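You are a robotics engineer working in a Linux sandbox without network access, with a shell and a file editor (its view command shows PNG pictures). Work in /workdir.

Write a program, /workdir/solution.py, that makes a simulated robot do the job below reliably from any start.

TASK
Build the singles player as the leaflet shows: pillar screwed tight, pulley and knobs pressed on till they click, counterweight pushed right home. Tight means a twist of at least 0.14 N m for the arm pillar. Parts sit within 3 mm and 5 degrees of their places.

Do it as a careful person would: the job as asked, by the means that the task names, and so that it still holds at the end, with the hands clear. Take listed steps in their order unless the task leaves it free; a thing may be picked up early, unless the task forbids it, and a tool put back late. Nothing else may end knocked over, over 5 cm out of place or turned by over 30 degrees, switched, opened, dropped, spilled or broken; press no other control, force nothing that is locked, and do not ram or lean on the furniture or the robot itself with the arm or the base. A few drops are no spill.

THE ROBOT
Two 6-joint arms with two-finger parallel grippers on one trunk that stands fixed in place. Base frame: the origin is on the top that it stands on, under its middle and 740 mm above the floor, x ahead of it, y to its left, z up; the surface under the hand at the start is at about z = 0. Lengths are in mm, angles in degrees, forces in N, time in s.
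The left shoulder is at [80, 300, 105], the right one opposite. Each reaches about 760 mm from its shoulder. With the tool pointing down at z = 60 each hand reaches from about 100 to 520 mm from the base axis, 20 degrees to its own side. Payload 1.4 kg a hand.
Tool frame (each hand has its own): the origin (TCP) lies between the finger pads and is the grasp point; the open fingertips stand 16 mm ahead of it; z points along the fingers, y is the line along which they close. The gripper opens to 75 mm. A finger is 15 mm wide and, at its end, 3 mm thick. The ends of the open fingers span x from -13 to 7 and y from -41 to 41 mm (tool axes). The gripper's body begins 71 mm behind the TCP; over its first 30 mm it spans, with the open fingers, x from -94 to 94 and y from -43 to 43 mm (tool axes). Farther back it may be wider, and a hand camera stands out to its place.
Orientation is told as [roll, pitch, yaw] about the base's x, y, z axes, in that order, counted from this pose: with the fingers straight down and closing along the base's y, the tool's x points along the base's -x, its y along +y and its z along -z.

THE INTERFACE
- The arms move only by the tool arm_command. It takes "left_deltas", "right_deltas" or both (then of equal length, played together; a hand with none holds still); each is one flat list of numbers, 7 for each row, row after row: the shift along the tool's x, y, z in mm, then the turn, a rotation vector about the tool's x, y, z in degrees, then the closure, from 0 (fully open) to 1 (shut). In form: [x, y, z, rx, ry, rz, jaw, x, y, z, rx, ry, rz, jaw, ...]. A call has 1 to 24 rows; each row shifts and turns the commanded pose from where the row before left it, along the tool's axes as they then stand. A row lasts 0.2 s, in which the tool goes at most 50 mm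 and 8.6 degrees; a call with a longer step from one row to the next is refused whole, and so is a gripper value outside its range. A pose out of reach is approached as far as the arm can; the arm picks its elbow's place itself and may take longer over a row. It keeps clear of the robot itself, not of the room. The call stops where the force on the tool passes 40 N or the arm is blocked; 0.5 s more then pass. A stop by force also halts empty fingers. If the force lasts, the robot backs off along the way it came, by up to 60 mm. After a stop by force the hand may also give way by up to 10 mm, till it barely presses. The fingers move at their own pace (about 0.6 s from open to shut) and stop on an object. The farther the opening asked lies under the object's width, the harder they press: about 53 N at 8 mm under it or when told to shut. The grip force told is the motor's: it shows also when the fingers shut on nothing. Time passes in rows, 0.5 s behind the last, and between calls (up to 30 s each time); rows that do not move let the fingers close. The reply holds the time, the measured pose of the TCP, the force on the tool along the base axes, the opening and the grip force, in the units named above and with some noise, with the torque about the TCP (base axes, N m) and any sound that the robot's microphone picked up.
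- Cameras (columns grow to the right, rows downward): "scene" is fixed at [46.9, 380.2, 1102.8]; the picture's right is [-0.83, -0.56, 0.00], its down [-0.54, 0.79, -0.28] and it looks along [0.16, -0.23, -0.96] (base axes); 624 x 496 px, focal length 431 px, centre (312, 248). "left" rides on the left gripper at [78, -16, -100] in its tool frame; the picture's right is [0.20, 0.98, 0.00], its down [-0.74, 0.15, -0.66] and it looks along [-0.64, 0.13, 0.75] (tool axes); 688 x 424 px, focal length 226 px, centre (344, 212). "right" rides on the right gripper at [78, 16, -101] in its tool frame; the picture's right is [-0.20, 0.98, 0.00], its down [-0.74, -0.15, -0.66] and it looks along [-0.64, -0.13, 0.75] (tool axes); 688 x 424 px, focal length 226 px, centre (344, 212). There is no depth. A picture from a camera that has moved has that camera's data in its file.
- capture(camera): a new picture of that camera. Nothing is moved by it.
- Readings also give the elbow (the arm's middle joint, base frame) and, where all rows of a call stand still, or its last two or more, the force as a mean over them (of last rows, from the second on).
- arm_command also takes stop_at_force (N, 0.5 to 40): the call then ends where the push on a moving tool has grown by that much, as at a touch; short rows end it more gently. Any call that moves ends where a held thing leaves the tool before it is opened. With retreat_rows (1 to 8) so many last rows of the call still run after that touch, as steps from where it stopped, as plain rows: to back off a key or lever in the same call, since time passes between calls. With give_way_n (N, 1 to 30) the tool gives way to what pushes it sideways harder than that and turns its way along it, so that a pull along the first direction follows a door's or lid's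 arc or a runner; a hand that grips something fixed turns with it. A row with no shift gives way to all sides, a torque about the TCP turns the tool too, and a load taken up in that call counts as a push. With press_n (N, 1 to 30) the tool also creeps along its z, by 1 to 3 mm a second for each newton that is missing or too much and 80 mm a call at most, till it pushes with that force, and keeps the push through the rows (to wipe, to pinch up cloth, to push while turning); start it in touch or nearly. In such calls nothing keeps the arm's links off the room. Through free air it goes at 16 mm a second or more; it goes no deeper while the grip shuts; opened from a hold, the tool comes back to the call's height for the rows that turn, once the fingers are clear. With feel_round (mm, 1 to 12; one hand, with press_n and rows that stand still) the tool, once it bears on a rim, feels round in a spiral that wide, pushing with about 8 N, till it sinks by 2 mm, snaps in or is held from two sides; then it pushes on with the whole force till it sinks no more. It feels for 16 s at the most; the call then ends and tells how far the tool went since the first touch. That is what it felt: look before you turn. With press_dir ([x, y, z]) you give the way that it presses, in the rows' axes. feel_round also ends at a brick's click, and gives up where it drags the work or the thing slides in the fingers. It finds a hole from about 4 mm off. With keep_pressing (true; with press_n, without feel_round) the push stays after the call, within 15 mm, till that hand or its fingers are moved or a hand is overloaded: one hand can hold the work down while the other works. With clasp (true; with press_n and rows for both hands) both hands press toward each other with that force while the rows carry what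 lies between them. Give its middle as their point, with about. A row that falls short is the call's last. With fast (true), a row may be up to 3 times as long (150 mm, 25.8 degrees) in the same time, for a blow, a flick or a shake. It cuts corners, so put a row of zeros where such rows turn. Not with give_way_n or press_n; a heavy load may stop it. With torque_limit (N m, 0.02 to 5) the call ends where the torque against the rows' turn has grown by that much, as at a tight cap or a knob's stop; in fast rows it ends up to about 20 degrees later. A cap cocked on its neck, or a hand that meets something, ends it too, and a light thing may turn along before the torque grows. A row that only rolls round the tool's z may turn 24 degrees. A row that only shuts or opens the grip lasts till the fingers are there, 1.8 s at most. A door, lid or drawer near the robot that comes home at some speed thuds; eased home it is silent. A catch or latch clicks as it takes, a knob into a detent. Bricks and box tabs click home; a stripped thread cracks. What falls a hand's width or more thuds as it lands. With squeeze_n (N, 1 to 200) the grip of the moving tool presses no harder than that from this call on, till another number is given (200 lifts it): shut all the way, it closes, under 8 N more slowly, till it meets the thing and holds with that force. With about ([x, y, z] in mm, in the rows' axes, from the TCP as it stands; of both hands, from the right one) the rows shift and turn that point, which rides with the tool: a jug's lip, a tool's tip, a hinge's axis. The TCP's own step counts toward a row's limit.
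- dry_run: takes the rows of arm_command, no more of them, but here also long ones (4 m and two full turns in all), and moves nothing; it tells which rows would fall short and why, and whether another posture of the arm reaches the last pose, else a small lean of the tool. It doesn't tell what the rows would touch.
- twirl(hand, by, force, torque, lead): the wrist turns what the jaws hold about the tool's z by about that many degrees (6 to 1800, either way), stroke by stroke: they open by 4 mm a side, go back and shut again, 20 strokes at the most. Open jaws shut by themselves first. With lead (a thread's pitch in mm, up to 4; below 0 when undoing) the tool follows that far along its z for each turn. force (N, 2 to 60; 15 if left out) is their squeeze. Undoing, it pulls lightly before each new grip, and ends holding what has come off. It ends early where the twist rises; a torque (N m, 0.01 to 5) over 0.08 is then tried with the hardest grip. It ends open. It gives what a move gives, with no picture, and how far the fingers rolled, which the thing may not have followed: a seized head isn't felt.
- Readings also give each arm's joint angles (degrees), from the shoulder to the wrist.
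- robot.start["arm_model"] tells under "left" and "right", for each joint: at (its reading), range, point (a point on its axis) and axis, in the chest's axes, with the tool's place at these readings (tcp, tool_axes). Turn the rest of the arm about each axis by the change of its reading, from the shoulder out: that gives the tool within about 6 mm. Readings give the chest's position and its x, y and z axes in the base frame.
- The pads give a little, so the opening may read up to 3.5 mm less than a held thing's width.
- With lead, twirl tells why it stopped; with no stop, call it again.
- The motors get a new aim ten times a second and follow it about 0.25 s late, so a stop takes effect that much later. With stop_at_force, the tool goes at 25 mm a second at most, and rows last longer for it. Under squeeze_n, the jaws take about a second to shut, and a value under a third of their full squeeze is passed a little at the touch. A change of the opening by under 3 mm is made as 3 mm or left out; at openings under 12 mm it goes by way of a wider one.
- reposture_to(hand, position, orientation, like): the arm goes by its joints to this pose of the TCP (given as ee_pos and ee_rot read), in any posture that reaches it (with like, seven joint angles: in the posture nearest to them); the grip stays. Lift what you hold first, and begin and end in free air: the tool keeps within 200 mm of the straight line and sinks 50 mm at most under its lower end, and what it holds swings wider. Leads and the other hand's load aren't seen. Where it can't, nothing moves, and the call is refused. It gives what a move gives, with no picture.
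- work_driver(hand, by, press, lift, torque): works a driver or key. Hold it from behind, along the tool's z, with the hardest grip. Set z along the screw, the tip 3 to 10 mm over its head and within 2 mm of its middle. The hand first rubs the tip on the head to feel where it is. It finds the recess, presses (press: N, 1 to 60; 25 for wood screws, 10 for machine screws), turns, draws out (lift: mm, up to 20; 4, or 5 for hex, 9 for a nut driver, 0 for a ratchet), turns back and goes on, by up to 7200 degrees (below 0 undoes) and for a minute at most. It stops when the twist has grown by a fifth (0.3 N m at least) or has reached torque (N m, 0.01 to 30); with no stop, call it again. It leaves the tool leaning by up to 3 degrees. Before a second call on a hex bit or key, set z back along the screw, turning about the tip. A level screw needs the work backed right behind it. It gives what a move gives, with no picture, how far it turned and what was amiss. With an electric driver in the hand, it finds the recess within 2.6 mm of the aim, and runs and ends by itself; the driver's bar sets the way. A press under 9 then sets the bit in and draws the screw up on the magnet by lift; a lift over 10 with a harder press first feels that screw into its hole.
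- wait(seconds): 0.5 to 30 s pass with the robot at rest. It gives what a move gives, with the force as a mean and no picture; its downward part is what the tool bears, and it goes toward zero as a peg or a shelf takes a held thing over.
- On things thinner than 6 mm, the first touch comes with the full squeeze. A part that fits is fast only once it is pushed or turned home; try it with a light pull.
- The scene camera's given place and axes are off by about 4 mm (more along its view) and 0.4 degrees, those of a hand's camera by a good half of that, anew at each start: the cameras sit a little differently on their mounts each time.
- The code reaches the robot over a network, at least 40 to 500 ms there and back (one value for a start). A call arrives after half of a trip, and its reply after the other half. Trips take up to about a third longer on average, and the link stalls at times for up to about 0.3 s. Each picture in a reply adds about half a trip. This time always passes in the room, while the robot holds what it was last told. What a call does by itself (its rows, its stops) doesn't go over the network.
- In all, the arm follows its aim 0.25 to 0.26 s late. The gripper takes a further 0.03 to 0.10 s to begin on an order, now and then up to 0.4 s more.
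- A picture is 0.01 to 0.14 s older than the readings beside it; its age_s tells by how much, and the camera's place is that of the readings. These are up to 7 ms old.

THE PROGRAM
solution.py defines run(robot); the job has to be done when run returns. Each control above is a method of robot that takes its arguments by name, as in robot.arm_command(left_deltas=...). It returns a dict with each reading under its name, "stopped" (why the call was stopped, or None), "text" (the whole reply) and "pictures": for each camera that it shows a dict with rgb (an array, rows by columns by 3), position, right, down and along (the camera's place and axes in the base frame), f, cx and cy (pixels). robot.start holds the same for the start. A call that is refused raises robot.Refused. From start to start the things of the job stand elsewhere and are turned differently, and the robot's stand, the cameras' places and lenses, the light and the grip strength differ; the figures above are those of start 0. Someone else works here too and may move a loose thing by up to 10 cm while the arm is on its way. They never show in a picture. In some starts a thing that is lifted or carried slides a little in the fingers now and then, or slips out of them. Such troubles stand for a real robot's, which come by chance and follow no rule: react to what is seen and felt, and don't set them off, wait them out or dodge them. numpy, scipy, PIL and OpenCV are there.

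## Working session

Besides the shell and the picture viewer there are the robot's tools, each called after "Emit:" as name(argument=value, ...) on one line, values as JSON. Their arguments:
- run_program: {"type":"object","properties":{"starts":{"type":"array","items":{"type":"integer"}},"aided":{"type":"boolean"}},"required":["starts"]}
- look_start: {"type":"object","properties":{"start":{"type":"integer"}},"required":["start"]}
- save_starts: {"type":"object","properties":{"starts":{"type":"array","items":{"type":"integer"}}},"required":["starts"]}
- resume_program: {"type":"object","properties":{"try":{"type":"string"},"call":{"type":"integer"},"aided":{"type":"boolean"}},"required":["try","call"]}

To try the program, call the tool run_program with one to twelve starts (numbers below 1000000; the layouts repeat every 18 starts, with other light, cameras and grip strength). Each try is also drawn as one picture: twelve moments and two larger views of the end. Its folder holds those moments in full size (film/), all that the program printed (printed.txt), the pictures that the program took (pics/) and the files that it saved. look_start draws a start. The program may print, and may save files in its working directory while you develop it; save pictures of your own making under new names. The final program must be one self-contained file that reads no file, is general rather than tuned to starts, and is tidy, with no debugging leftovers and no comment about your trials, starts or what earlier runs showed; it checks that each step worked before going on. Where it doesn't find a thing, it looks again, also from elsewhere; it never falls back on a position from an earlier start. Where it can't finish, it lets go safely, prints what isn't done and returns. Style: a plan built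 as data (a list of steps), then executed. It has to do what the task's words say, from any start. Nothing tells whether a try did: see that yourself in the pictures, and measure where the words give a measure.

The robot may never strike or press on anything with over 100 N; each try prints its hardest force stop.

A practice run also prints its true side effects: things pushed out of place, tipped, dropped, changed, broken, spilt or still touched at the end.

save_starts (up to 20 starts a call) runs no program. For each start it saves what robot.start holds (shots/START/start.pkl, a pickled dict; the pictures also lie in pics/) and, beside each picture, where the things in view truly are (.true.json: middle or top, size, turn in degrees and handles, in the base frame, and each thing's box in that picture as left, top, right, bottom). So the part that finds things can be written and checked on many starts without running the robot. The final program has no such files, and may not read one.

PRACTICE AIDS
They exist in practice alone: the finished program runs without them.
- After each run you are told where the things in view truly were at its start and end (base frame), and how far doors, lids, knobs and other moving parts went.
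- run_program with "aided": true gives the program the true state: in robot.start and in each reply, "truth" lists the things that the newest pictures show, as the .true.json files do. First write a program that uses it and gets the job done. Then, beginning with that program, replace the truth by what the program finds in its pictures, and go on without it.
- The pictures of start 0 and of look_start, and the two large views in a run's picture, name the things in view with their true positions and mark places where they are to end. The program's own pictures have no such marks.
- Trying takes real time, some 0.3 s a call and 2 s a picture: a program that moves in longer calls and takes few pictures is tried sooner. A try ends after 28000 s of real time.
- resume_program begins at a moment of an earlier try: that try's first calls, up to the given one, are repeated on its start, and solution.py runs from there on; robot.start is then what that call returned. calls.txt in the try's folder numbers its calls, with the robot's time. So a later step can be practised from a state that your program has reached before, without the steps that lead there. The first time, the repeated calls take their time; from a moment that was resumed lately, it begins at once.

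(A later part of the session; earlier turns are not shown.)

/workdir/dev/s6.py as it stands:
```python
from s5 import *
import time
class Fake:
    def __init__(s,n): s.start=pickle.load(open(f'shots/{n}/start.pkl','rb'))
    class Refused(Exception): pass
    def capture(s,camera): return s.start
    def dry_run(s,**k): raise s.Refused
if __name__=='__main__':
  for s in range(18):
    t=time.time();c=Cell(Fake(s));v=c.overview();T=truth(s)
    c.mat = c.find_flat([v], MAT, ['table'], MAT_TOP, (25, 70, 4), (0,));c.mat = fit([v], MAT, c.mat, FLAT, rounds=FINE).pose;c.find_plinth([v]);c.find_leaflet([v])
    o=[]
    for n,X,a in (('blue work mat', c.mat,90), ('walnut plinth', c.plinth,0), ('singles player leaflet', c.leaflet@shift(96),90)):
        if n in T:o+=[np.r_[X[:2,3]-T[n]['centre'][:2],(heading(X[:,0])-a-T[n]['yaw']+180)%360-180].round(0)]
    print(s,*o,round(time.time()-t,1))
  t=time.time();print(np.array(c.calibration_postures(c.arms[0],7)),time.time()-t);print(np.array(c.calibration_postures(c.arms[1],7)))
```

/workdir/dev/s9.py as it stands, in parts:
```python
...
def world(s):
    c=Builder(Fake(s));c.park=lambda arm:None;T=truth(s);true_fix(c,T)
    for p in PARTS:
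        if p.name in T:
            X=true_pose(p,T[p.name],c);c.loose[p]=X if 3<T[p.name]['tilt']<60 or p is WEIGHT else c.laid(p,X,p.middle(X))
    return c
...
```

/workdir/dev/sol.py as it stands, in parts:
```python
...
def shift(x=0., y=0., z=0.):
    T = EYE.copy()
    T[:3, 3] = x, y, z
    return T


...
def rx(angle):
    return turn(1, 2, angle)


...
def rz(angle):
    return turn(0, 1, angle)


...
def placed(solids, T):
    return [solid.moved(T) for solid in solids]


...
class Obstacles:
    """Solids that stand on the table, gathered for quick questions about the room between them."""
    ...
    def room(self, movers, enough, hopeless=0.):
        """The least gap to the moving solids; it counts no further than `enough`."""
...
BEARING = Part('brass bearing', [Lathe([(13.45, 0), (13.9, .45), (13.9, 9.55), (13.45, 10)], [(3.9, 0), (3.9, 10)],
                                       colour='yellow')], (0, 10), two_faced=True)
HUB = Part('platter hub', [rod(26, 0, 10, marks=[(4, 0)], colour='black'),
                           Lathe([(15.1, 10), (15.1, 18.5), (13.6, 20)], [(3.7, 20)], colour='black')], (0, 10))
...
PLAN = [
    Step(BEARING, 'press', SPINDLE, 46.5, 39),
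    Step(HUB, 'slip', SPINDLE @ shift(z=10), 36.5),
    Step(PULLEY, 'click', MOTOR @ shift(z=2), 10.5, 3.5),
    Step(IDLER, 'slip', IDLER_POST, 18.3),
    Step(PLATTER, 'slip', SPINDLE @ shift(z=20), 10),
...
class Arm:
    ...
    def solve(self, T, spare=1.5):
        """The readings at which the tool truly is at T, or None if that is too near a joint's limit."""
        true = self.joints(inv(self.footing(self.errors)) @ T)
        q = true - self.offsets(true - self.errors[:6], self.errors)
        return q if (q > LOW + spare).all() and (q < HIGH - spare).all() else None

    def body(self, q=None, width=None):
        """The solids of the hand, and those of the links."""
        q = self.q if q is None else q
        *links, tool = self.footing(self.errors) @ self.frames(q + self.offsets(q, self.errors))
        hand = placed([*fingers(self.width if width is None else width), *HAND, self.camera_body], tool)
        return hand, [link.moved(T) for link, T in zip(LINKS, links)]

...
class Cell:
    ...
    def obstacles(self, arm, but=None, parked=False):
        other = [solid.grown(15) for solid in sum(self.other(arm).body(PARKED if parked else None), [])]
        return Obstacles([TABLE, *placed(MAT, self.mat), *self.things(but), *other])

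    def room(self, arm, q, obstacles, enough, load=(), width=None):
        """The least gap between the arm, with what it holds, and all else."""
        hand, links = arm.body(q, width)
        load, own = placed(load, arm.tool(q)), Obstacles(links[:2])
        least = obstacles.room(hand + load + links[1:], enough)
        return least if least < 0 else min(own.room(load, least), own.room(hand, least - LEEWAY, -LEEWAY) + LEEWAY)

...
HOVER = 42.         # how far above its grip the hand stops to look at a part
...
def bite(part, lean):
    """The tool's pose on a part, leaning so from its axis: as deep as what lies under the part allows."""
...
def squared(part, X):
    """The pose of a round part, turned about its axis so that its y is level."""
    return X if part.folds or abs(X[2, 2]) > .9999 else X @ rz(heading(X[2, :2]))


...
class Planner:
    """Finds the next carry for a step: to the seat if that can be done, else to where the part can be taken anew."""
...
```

```bash
cd /workdir; export OMP_NUM_THREADS=1 OPENBLAS_NUM_THREADS=1; cat > dev/l3.py <<'E'
from s9 import *
c=world(3);st=PLAN[0];X=c.loose[BEARING];X=squared(BEARING,X)
if len(sys.argv)>1: X=shift(126,349,0)
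hub=placed(HUB.solids,c.loose.pop(HUB));P=Planner(c,st)
arm=c.arms[0];out=[]
for side in range(-120,135,15):
    for L in np.arange(-15,61,7.5):
      for skew in (-24,-12,0,12,24):
       for aside in (0,-12,12):
        G=bite(BEARING,L)
        if G is None: continue
        T=X@rz(side)@G@shift(z=13)@rx(skew)@shift(0,aside,-13)
        r=[]
        for h,w in ((0,36+2*abs(aside)),(HOVER,36+2*abs(aside)),(0,29)):
            q=arm.solve(shift(z=h)@T)
            if q is None: break
            hand,links=arm.body(q,w);O=P.obstacles[arm]
            f=Obstacles(links[:1]).room(hand,30,-30)
            if f<9: break
            r.append([O.room(hand[:2],30,-30),O.room(hand[2:4],30,-30),O.room(hand[4:],30,-30),f,Obstacles(links[1:2]).room(hand,30,-30),Obstacles(hub).room(hand,30,-30)])
        else:
            m=np.min(r,axis=0)
            if m[0]>-3 and m[1:3].min()>1 and m[5]>-3: print(side,L,skew,aside,'T2',T[2,:3].round(2),'blade heel body foot upper hub',m.round(1),'q',arm.solve(T).round(0))
E
python3 dev/l3.py | cut -c1-200; echo; python3 dev/l3.py flat | cut -c1-200
```

```text
-45 37.5 24 0 T2 [ 0.35 -0.12 -0.93] blade heel body foot upper hub [-2.8  2.9  8.1 20.1  7.6  2.5] q [ -4.  -5. 142.  65.  98. -38.]
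-30 22.5 12 12 T2 [ 0.06 -0.02 -1.  ] blade heel body foot upper hub [-0.7 20.4 30.  10.1 10.5  8.1] q [-18. -24. 148.  60.  92. -45.]
-30 30.0 12 12 T2 [ 0.18 -0.02 -0.98] blade heel body foot upper hub [-0.7 16.1 21.6 14.4  5.5  6.8] q [-13. -16. 145.  61.  96. -38.]
-30 37.5 12 12 T2 [ 0.31 -0.01 -0.95] blade heel body foot upper hub [-0.5 16.  16.1 14.8  3.4  2.3] q [ -9.  -8. 142.  62.  99. -32.]
-30 45.0 12 12 T2 [ 0.43 -0.   -0.9 ] blade heel body foot upper hub [-0.1 16.3 16.1 12.3  0.1 -2.8] q [ -6.  -0. 139.  64. 102. -27.]
-15 22.5 24 0 T2 [ 0.02 -0.32 -0.95] blade heel body foot upper hub [-2.1 30.  30.  18.7 10.8 10. ] q [-35. -11. 142.  65.  79. -50.]
-15 22.5 24 -12 T2 [ 0.02 -0.32 -0.95] blade heel body foot upper hub [-2.1 30.  30.   9.9  3.7 10. ] q [-32. -14. 143.  66.  79. -47.]
-15 30.0 24 0 T2 [ 0.15 -0.31 -0.94] blade heel body foot upper hub [-2.8 28.3 30.  17.8  9.8  6.6] q [-30.  -6. 139.  66.  83. -43.]
-15 30.0 24 -12 T2 [ 0.15 -0.31 -0.94] blade heel body foot upper hub [-2.8 28.3 30.   9.1  0.9  6.9] q [-28.  -8. 140.  67.  82. -40.]
0 7.5 24 0 T2 [-0.25 -0.39 -0.88] blade heel body foot upper hub [-2.4 30.  30.  10.6  9.2 20.5] q [-57. -17. 145.  65.  66. -63.]
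0 15.0 24 0 T2 [-0.12 -0.4  -0.91] blade heel body foot upper hub [-1.9 30.  30.  11.9  3.5 17.3] q [-50. -13. 143.  65.  70. -54.]
0 22.5 24 0 T2 [ 0.01 -0.41 -0.91] blade heel body foot upper hub [-1.4 30.  30.  11.5  3.9 13.9] q [-45.  -8. 140.  65.  74. -47.]
0 30.0 24 0 T2 [ 0.14 -0.4  -0.9 ] blade heel body foot upper hub [-2.6 24.4 30.  12.2  2.1 10.4] q [-41.  -2. 138.  66.  77. -41.]
0 52.5 12 0 T2 [ 0.51 -0.18 -0.84] blade heel body foot upper hub [-2.2  3.5 12.5 11.5  0.1 -1.5] q [-24.  12. 131.  70.  91. -20.]
30 45.0 12 0 T2 [ 0.43 -0.37 -0.83] blade heel body foot upper hub [-2.   2.8  9.5 10.  -1.9  6.6] q [-47.  11. 132.  69.  78. -22.]
45 45.0 0 0 T2 [ 0.47 -0.26 -0.84] blade heel body foot upper hub [ 0.4  3.9 11.9 10.  -2.4  4.9] q [-48.  10. 132.  68.  80. -12.]
45 45.0 0 -12 T2 [ 0.47 -0.26 -0.84] blade heel body foot upper hub [ 0.8  3.9 15.1 10.1 -1.9  2.8] q [-45.  10. 132.  69.  78.  -9.]
60 45.0 -24 0 T2 [ 0.52  0.02 -0.85] blade heel body foot upper hub [-1.   8.7 19.5 15.1  4.9 -2.5] q [-40.  12. 131.  69.  89.   6.]
60 45.0 -24 12 T2 [ 0.52  0.02 -0.85] blade heel body foot upper hub [-1.   8.6 19.7 14.7  3.7 -2.5] q [-43.  12. 131.  69.  90.   3.]
60 45.0 -12 0 T2 [ 0.52 -0.15 -0.84] blade heel body foot upper hub [ 1.8  2.7 11.9 12.4  2.2  2.5] q [-49.  12. 132.  69.  82.  -2.]
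75 7.5 -24 0 T2 [ 0.02  0.05 -1.  ] blade heel body foot upper hub [-1.6 30.  30.  15.4 10.  14.8] q [-43. -24. 147.  60.  92.  30.]
75 7.5 -24 -12 T2 [ 0.02  0.05 -1.  ] blade heel body foot upper hub [-2.8 30.  30.  19.6 17.1 -1.1] q [-39. -22. 147.  59.  92.  34.]
75 15.0 -24 0 T2 [ 0.15  0.04 -0.99] blade heel body foot upper hub [-1.7 29.2 30.  12.4  6.3 12.3] q [-46. -16. 144.  61.  89.  24.]
75 15.0 -24 -12 T2 [ 0.15  0.04 -0.99] blade heel body foot upper hub [-2.7 29.2 30.  23.7 14.7 -2.1] q [-43. -15. 143.  60.  89.  28.]
75 22.5 -24 0 T2 [ 0.27  0.03 -0.96] blade heel body foot upper hub [-1.5 29.5 30.   9.3  1.6 10.4] q [-48.  -8. 141.  62.  87.  19.]
75 30.0 -24 0 T2 [ 0.38  0.02 -0.93] blade heel body foot upper hub [-1.2 19.1 30.   9.7 -2.8  8.1] q [-49.   0. 137.  65.  86.  15.]
75 37.5 -24 0 T2 [ 0.49 -0.01 -0.87] blade heel body foot upper hub [-0.8 11.1 20.5 12.8  0.1  6.4] q [-50.   8. 134.  67.  84.  10.]
90 0.0 -24 -12 T2 [-0.    0.03 -1.  ] blade heel body foot upper hub [-2.5 30.  30.  10.9 21.1  0.1] q [-44. -26. 148.  59.  92.  46.]
90 7.5 -24 0 T2 [ 0.12  0.03 -0.99] blade heel body foot upper hub [-1.8 28.8 30.  13.7 18.1 19.5] q [-53. -20. 147.  61.  88.  34.]
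90 7.5 -24 -12 T2 [ 0.12  0.03 -0.99] blade heel body foot upper hub [-2.5 28.8 30.  16.1 23.9 -0.6] q [-49. -18. 145.  60.  88.  38.]
90 7.5 -12 -12 T2 [ 0.12 -0.18 -0.98] blade heel body foot upper hub [ 3.3 23.3 30.  11.2  9.7  3.8] q [-61. -26. 150.  58.  78.  26.]
90 15.0 -24 0 T2 [ 0.24  0.02 -0.97] blade heel body foot upper hub [-1.6 26.2 30.  19.8 14.4 19.4] q [-56. -12. 144.  62.  85.  28.]
90 15.0 -24 -12 T2 [ 0.24  0.02 -0.97] blade heel body foot upper hub [-2.2 26.2 30.  19.9 19.  -1.5] q [-52. -11. 143.  61.  84.  31.]
90 15.0 -12 -12 T2 [ 0.24 -0.18 -0.95] blade heel body foot upper hub [ 3.1 18.9 30.  13.1  6.5  3.1] q [-64. -16. 146.  59.  76.  21.]
90 22.5 -24 0 T2 [ 0.35  0.01 -0.93] blade heel body foot upper hub [-1.4 20.4 30.  20.  10.  19.3] q [-58.  -4. 140.  63.  83.  22.]
90 22.5 -24 -12 T2 [ 0.35  0.01 -0.93] blade heel body foot upper hub [-1.5 20.4 30.  19.8 17.1 -2.5] q [-55.  -3. 140.  63.  82.  25.]
90 22.5 -12 -12 T2 [ 0.35 -0.19 -0.92] blade heel body foot upper hub [ 2.8 14.  28.6 13.2  4.   2.5] q [-65.  -7. 143.  61.  74.  16.]
90 30.0 -24 0 T2 [ 0.46 -0.02 -0.89] blade heel body foot upper hub [-1.   8.  19.6 19.8  6.4 18.7] q [-59.   4. 137.  65.  81.  17.]
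90 30.0 -12 -12 T2 [ 0.46 -0.2  -0.86] blade heel body foot upper hub [ 2.7  4.2 15.6 13.4 -0.1  2.3] q [-66.   2. 139.  64.  72.  11.]
105 7.5 -24 0 T2 [ 0.22  0.04 -0.98] blade heel body foot upper hub [-2.3 25.6 30.  10.6 18.6 18.9] q [-62. -17. 146.  62.  84.  39.]
105 15.0 -24 0 T2 [ 0.33  0.02 -0.94] blade heel body foot upper hub [-2.1 22.4 30.  18.  20.1 19.4] q [-65.  -9. 144.  62.  81.  32.]
105 15.0 -24 -12 T2 [ 0.33  0.02 -0.94] blade heel body foot upper hub [-2.6 22.4 30.  17.9 25.   1.3] q [-62.  -7. 142.  62.  80.  35.]
105 15.0 -12 -12 T2 [ 0.33 -0.17 -0.93] blade heel body foot upper hub [ 2.8 16.8 30.  11.6 13.8  5.2] q [-73. -14. 147.  60.  73.  25.]
105 22.5 -24 0 T2 [ 0.44  0.   -0.9 ] blade heel body foot upper hub [-1.7 10.2 21.1 20.  18.  19.9] q [-67.  -1. 141.  64.  79.  25.]
105 22.5 -24 -12 T2 [ 0.44  0.   -0.9 ] blade heel body foot upper hub [-1.8 10.2 21.1 19.7 24.4  1.4] q [-64.   0. 140.  63.  78.  28.]
105 22.5 -12 0 T2 [ 0.44 -0.18 -0.88] blade heel body foot upper hub [ 1.1  9.1 23.6 13.5  2.7 26.6] q [-78.  -5. 145.  62.  72.  16.]
105 22.5 -12 -12 T2 [ 0.44 -0.18 -0.88] blade heel body foot upper hub [ 2.   9.1 23.6 16.  10.1  5.4] q [-75.  -4. 144.  61.  71.  20.]
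105 30.0 -24 0 T2 [ 0.55 -0.02 -0.84] blade heel body foot upper hub [-1.2  4.3  8.3 20.2 13.5 20.5] q [-69.   7. 138.  66.  77.  20.]
105 30.0 -12 -12 T2 [ 0.55 -0.2  -0.81] blade heel body foot upper hub [-1.3  4.2  9.9 17.7  7.   5.2] q [-76.   5. 140.  64.  69.  14.]
120 15.0 -24 0 T2 [ 0.42  0.05 -0.91] blade heel body foot upper hub [-3.  11.  22.7 11.8 16.2 21.6] q [-74.  -6. 144.  63.  78.  36.]

75 7.5 -12 0 T2 [ 0.13  0.21 -0.97] blade heel body foot upper hub [-2.4 27.1 30.  11.  10.4 17.8] q [-40. -15. 146.  62.  96.  35.]
90 15.0 -12 0 T2 [ 0.26  0.2  -0.94] blade heel body foot upper hub [-2.4 20.6 30.   9.5 17.6 23.3] q [-52.  -8. 144.  64.  91.  36.]
```

```bash
cd /workdir; ls; ls dev; cat build.sh; wc -l src/*
```

```text
__pycache__
build.sh
dev
pics
runs
shots
solution.py
src
start0
ba.py
cal_014_start1.pkl
cal_014_start2.pkl
ch.py
ci.py
cj.py
ck.py
cl.py
cmp9.py
crop.py
d1.py
d2.py
d3.py
d4.py
d5.py
d6.py
d7.py
d8.py
d9.py
dc.py
dc2.py
dc3.py
dc4.py
de.py
de2.py
de3.py
de4.py
de5.py
de6.py
de7.py
dims.py
dl.py
dm.py
dn.py
dq.py
drop.py
ds
ds.py
dt.py
dt.sh
dt2.py
dt3.py
du.py
dv.py
dw.py
dx.py
e1.py
ed.py
el.py
fr.py
gy.py
gz.py
h_job_old.py
hit.py
hit2.py
hit3.pkl
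hit3.py
hit4.py
hit5.py
hit6.py
hook.py
jl.py
k1.py
k2.py
k3.py
kin.py
kv.py
kw.py
kx.py
l3.py
lg.pkl
lg.py
lg2.py
lg3.py
lg4.py
lg5.py
lib0.py
lib1.py
lint.py
log.py
o1.txt
o2.txt
oa.py
opt.py
pl.py
prep
probe.py
probe2.py
prof.py
pu.py
pv.py
pz.py
r1.py
r2.py
r3.py
r4.py
r5.py
rect.py
rp.py
s1.py
s10.py
s2.py
s3.py
s4.py
s5.py
s6.py
s7.py
s8.py
s9.py
s9.sh
s9_a.out
s9_b.out
s9_new.out
s9_old.out
sb0.out
sb0.py
sb1.py
sb2.py
sb3.py
sb4.py
sb5.py
sb6.py
scenes0.png
scenes1.png
scenes2.png
sheet.py
sol.py
solh.py
sols
src_025
src_026
src_027
st.py
st0.py
st1.py
st2.py
survey.py
sv.py
sw.py
t1.py
t10.py
t11.py
t2.py
t3.py
t4.py
t5.py
t6.py
t7.py
t8.py
t9.py
tj.py
tr.py
v.png
v2.png
v74.py
v85.py
v85b.py
v85c.py
vis1.py
w3.py
why.py
why2.py
x1.py
x2.py
x3.py
x4.py
x5.pkl
x5.py
x6.pkl
x6.py
x7.pkl
x8.pkl
#!/bin/bash
# usage: build.sh [dev add-on files]
cd /workdir; cat src/[a-z]_*.py > dev/sol.py; cat dev/sol.py "$@" > solution.py; cat dev/sol.py dev/hook.py > dev/solh.py; python3 -m py_compile solution.py; wc -l dev/sol.py
   277 src/a_geom.py
   150 src/b_kit.py
   213 src/c_sight.py
   318 src/d_arm.py
   300 src/e_cell.py
   263 src/f_find.py
   256 src/g_plan.py
   484 src/h_job.py
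  2261 total
```

```bash
cd /workdir; cat src/g_plan.py
```

```text
# ---------------------------------------------------------------- planning grips and the way of a part to its seat

SLACK = 11.         # how much wider than a part the fingers stand as they come and go
SNUG = .55          # the share of that, and of the other clearances, that has to do in a tight spot
HOVER = 42.         # how far above its grip the hand stops to look at a part
STANDOFF = 11.5     # how far short of the first touch it stops to look at a seat
AFAR = (0, 90, 75, 90, 0)       # a posture, but for its azimuth, with the hand well away from the robot
STEEPEST = np.cos(np.radians(54))
ACROSS = ry(-90)                # turns the tool to point at a part's axis from its x side
COST = attrgetter('cost')
Approach = namedtuple('Approach', 'way reach force')    # from where and how far the hand comes, and how hard it pushes
FROM_ABOVE = Approach(UP, HOVER, 0)


def bite(part, lean):
    """The tool's pose on a part, leaning so from its axis: as deep as what lies under the part allows."""
    low, high = part.band
    for height, depth in itertools.product((.5, .6, .7, .8), np.arange(5, 14.1, .5)):
        G = shift(z=low + (high - low) * (height if abs(lean) < 90 else 1 - height)) @ ry(lean + 180) @ shift(z=-depth)
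        tips = move(G, BLADE[:4])
        if ((abs(lean) > 60 or tips[:, 2].min() > low + 1.7) and (abs(lean) < 120 or tips[:, 2].max() < high - 1.7)
                and (not 35 < abs(lean) < 145 or (-np.sign(lean) * tips[:, 0]).max() < part.width(0) / 2 - part.spare)):
            return G
    return None


def squared(part, X):
    """The pose of a round part, turned about its axis so that its y is level."""
    return X if part.folds or abs(X[2, 2]) > .9999 else X @ rz(heading(X[2, :2]))


@dataclass(eq=False)
class Hold:
    """One way for an arm to have a part at some pose."""
    arm: Arm
    pose: np.ndarray    # the part's
    grip: np.ndarray    # the tool's, in the part's frame
    width: float
    approach: Approach = FROM_ABOVE
    ease: float = 1.    # the share of the usual clearances that it has
    cost: float = 0.

    @property
    def tool(self):
        return self.pose @ self.grip

    def before(self, share=1.):
        """The tool's pose on its approach, at that share of the way back."""
        return shift(*self.approach.way * self.approach.reach * share) @ self.tool

    @property
    def opening(self):
        return min(OPEN, self.width + SLACK * self.ease)


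class Planner:
    """Finds the next carry for a step: to the seat if that can be done, else to where the part can be taken anew."""

    def __init__(self, cell, step, shunned=()):
        self.cell, self.step, self.part, self.shunned = cell, step, step.part, shunned
        self.obstacles = {arm: cell.obstacles(arm, self.part, parked=True) for arm in cell.arms}
        bites = ((lean, bite(self.part, lean)) for lean in np.arange(-172.5, 180.1, 7.5))
        self.bites = {lean: G for lean, G in bites if G is not None}
        self.fits, self.known, self.questions = cache(self.fits), {}, 0

    def fits(self, hold):
        """Whether the hand is clear there and on its approach."""
        arm, own, others = hold.arm, Obstacles(placed(self.part.solids, hold.pose)), self.obstacles[hold.arm]
        if hold.ease == 1 and self.failures(hold) > 1:
            return False
        postures = []
        for share in (0, 1, .5):
            q = arm.solve(hold.before(share), 1.5 if share else 2.5)
            if q is None or q[2] < STRETCHED * hold.ease:
                return False
            hand, links = arm.body(q, hold.opening)
            for obstacles, movers, gap in ((others, hand[:4], 1), (own, hand, 2), (others, hand[4:], 4),
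                                           (others, links[1:], 8), (Obstacles(links[:2]), hand, 2 - LEEWAY)):
                gap = min(gap, gap * hold.ease)
                if obstacles.room(movers, gap, gap) < gap:
                    return False
            postures.append(q)
        there, above, between = postures
        last = [above, between, there, there + arm.strain_for(-hold.approach.way * hold.approach.force, there)]
        if (last[-1] < LOW).any() or (last[-1] > HIGH).any():
            return False
        inward = shift(*unit(arm.foot - hold.tool[:2, 3]) * LEEWAY * hold.ease)
        last += [np.clip(arm.solve(inward @ arm.tool(q), -np.inf), LOW + 1, HIGH - 1) for q in (there, above)]
        if not any(arm.cramped(q) for q in last):
            return True
        self.cell.park(self.cell.other(arm))
        stations = [arm.q, np.r_[arm.q[0], AFAR], np.r_[above[0], AFAR], raised(arm, above, 60)]
        self.questions += 1
        return self.questions < 250 and arm.allows(
            [*(q for a, b in zip(stations, stations[1:]) for q in np.linspace(a, b, 5)[1:]), *last], len(last))

    def failures(self, hold):
        """How often something went wrong at a hold like this one."""
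        T = hold.tool
        return sum(norm(untwist(inv(bad) @ shift(z=bad[2, 3] - T[2, 3]) @ T)) < 25 for bad in self.shunned)

    def awkwardness(self, hold):
        """What speaks against a hold: joints near their limits, a lean, a finger by the mat's edge, failures there."""
        arm, T, slack = hold.arm, hold.tool, np.inf
        for pose in (T, hold.before()):
            q = arm.solve(pose) if norm(pose[:2, 3] - arm.foot) < 680 else None
            if q is None:
                return np.inf
            slack = np.minimum(slack, np.minimum(q - LOW, HIGH - q))
        dots = dots_of(placed(fingers(hold.opening), T))
        by_edge = np.clip(self.cell.on_mat(dots[dots[:, 2] < MAT_TOP]).max(initial=-6) + 6, 0, 5)
        return ((1, 1, 3, 1, 1, 1) @ np.exp(-slack / 7) + 2 * abs(T[2, 1]) + 2 * (T[2, 0] + .15) ** 2
                + .5 * by_edge + 3 * self.failures(hold))

    def grips(self, leans, ease):
        """The ways to take the part, each as its kind, the tool's pose, the width and a cost."""
        part, length = self.part, self.part.band[1]
        for side in part.sides or range(0, 360, 15):
            for lean in leans or self.bites:
                grip = rz(side) @ self.bites[lean] @ shift(z=4 * (ease - 1))
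                yield (lean, side * bool(part.folds)), grip, part.width(side), 0
            for flip in (90, -90) * (len(part.solids) == 1 and not leans):
                yield ('by its ends', flip), rz(side) @ shift(11.5, 0, length / 2) @ ACROSS @ rz(flip), length, 3

    def holds(self, poses, approach=FROM_ABOVE, leans=None, ease=1.):
        """The holds within reach for any of the poses (each comes with a cost): kind by kind, the cheapest first."""
        kinds = {}
        for (X, extra), (kind, grip, width, cost) in itertools.product(poses, self.grips(leans, ease)):
            T = X @ grip
            for arm in self.cell.arms * bool(T[2, 2] < -STEEPEST and abs(T[2, 1]) < .6):
                hold = Hold(arm, X, grip, width, approach, ease)
                hold.cost = extra + cost + self.awkwardness(hold)
                if np.isfinite(hold.cost):
                    kinds.setdefault((arm.name, kind), []).append(hold)
        return {kind: sorted(holds, key=COST) for kind, holds in kinds.items()}

    def match(self, *choices):
        """The cheapest holds of one kind that fit, one from each choice; those that don't fit are struck off."""
        while True:
            rows = [[choice.get(kind) for choice in choices] for kind in choices[0]]
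            row = min(filter(all, rows), key=lambda row: sum(holds[0].cost for holds in row), default=[])
            misfits = next((holds for holds in row if not self.fits(holds[0])), None)
            if misfits is None:
                return [holds[0] for holds in row]
            del misfits[0]

    def seatings(self):
        step, seat = self.step, self.cell.plinth @ self.step.seat
        poses = [(seat @ rz(360 * k / self.part.folds), 0) for k in range(self.part.folds)] or [(seat, 0)]
        for force, ease in itertools.product((step.force + 5, 0), (1, SNUG)):
            holds = self.holds(poses, Approach(seat[:3, 2], step.travel + STANDOFF, force), ease=ease)
            if self.match(holds):
                return holds
        raise Trouble(f'no hand can get at the seat of the {self.part.name}')

    def strokes(self):
        """The holds, 10 degrees apart, of the longest clockwise stroke round the part in its seat."""
        seat, width, best = self.cell.plinth @ self.step.seat, self.part.width(0), (-1e9, [])
        for arm, lean in itertools.product(self.cell.arms, np.arange(-45, 46, 7.5)):
            holds = [Hold(arm, seat, rz(-side) @ self.bites[lean], width, Approach(UP, 24, 3)) for side in range(0, 360, 10)]
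            fitting = [arm.solve(hold.tool, 5) is not None and self.fits(hold) for hold in holds]
            for first in np.flatnonzero(fitting):
                n = next(n for n in range(12) if n == 11 or not fitting[(first + n) % 36])
                stroke = (holds * 2)[first:first + n]
                swing = abs(np.diff([arm.solve(hold.tool) for hold in stroke], axis=0)).sum(0)
                best = max(best, (n - abs(lean) / 10 - swing[:5].sum() / 100, stroke), key=lambda pair: pair[0])
        if len(best[1]) < 3:
            raise Trouble(f'no hand has room to turn the {self.part.name}')
        return best[1]

    def pinch(self, short):
        """A hold over the tube, one finger behind the weight, which is so far short, and one before the pivot."""
        X, holds = self.cell.plinth @ self.step.seat @ shift(z=short), []
        between = shift(21.3, 0, (WEIGHT_LENGTH - PIVOT_TO_WEIGHT - short) / 2) @ ACROSS
        for arm, side, flip in itertools.product(self.cell.arms, range(0, 360, 10), (90, -90)):
            hold = Hold(arm, X, rz(side) @ between @ rz(flip) @ shift(-1.7), OPEN, Approach(UP, 30, 0))
            if hold.tool[2, 2] < -.78:
                holds.append(replace(hold, cost=self.awkwardness(hold) + 8 * (1 + hold.tool[2, 2])))
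        for ease, hold in itertools.product((1, SNUG), sorted(holds, key=COST)):
            if np.isfinite(hold.cost) and self.fits(replace(hold, ease=ease)):
                return hold
        raise Trouble(f'no hand has room to push the {self.part.name} home')

    def takings(self, X, ease=1.):
        key = X.tobytes(), ease
            self.known[key] = self.holds([(squared(self.part, X), 0)], ease=ease)

    def tippings(self, X):
        """The holds at which a round part is let go a little short of standing upright at X."""
        key = X.tobytes()
            poses = [(X @ rz(yaw) @ ry(tilt), tilt / 8) for yaw in range(0, 360, 45) for tilt in (8, 16)]
            poses = [(shift(z=self.part.lowest(X) - self.part.lowest(Y)) @ Y, cost) for Y, cost in poses]
            self.known[key] = self.holds(poses if X[2, 2] > .99 and not self.part.folds else [],
                                         leans=[lean for lean in self.bites if 40 < abs(lean) < 70])

    def rests(self, start, attitude, any_turn=False):
        """Free places to put the part down in that attitude, the handiest first."""
        cell, part = self.cell, self.part
        feet = np.array([arm.foot for arm in cell.arms])
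        near = [feet[np.argmin(norm(feet - X[:2, 3]))] for X in (start, cell.plinth @ self.step.seat)]
        spots = np.array(list(itertools.product(range(100, 460, 30), range(-600, 601, 30))), float)
        spots = spots[abs(spots[:, 1] - cell.mat[1, 3]) < TABLE_END - 60]
        awkward = sum(np.square((norm(spots - foot) - 320) / 60) for foot in near) + norm(spots - start[:2, 3]) / 200
        things, used = Obstacles(cell.things(part)), []
        yaws = range(0, 360, 45) if any_turn or attitude[2, 2] < .5 or part.folds else (0,)
        for spot in spots[np.argsort(awkward)]:
            if len(used) < 10 and all(norm(spot - other) > 50 for other in used):
                poses = [cell.laid(part, rz(yaw) @ attitude, spot) for yaw in yaws]
                poses = [X for X in poses if cell.off_edge(part, X, 10) and things.room(placed(part.solids, X), 28) >= 28]
                used += [spot] * bool(poses)
                yield from poses

    def carry(self, takings, Y):
        return self.match(takings, self.takings(Y)) or self.match(takings, self.tippings(Y))

    def stopover(self, X, takings, seatings):
        """A carry to a place from which one more takes the part to its seat, or else two more."""
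        attitudes = [ACROSS] if self.step.how == 'squeeze' else [EYE]
        if X[2, 2] < .7 and self.step.how != 'squeeze':
            attitudes.append(untilted(squared(self.part, X)) if X[2, 2] > -.7 else ACROSS)
        places, good = [Y for attitude in attitudes for Y in self.rests(X, attitude)], []
        for Y in places:
            if self.match(self.takings(Y), seatings):
                good.append(Y)
                if self.carry(takings, Y):
                    return self.carry(takings, Y)
        for Y in places:
            if self.match(takings, self.takings(Y)) and any(self.carry(self.takings(Y), Z) for Z in good):
                return self.carry(takings, Y)
        return []

    def next_carry(self, X):
        """The holds at which to take the part and to let it go, and whether that is in its seat."""
        seatings = self.seatings()
        for ease in (1, SNUG):
            takings = self.takings(X, ease)
            direct = self.match(takings, seatings)
            carry = direct or self.match(takings) and self.stopover(X, takings, seatings)
            if carry:
                return *carry, bool(direct)
        raise Astray(f'no hand can take the {self.part.name} to its seat')

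    def way_out(self, taken):
        """Where to put the part in hand down: where it was taken, if it lay well there."""
        if self.cell.lies_low(self.part, taken.pose):
            return taken
        for Y in self.rests(taken.pose, untilted(taken.pose), any_turn=True):
            if self.fits(replace(taken, pose=Y, approach=FROM_ABOVE)):
                return replace(taken, pose=Y)
        raise Trouble(f'there is no room to put the {self.part.name} down')
```

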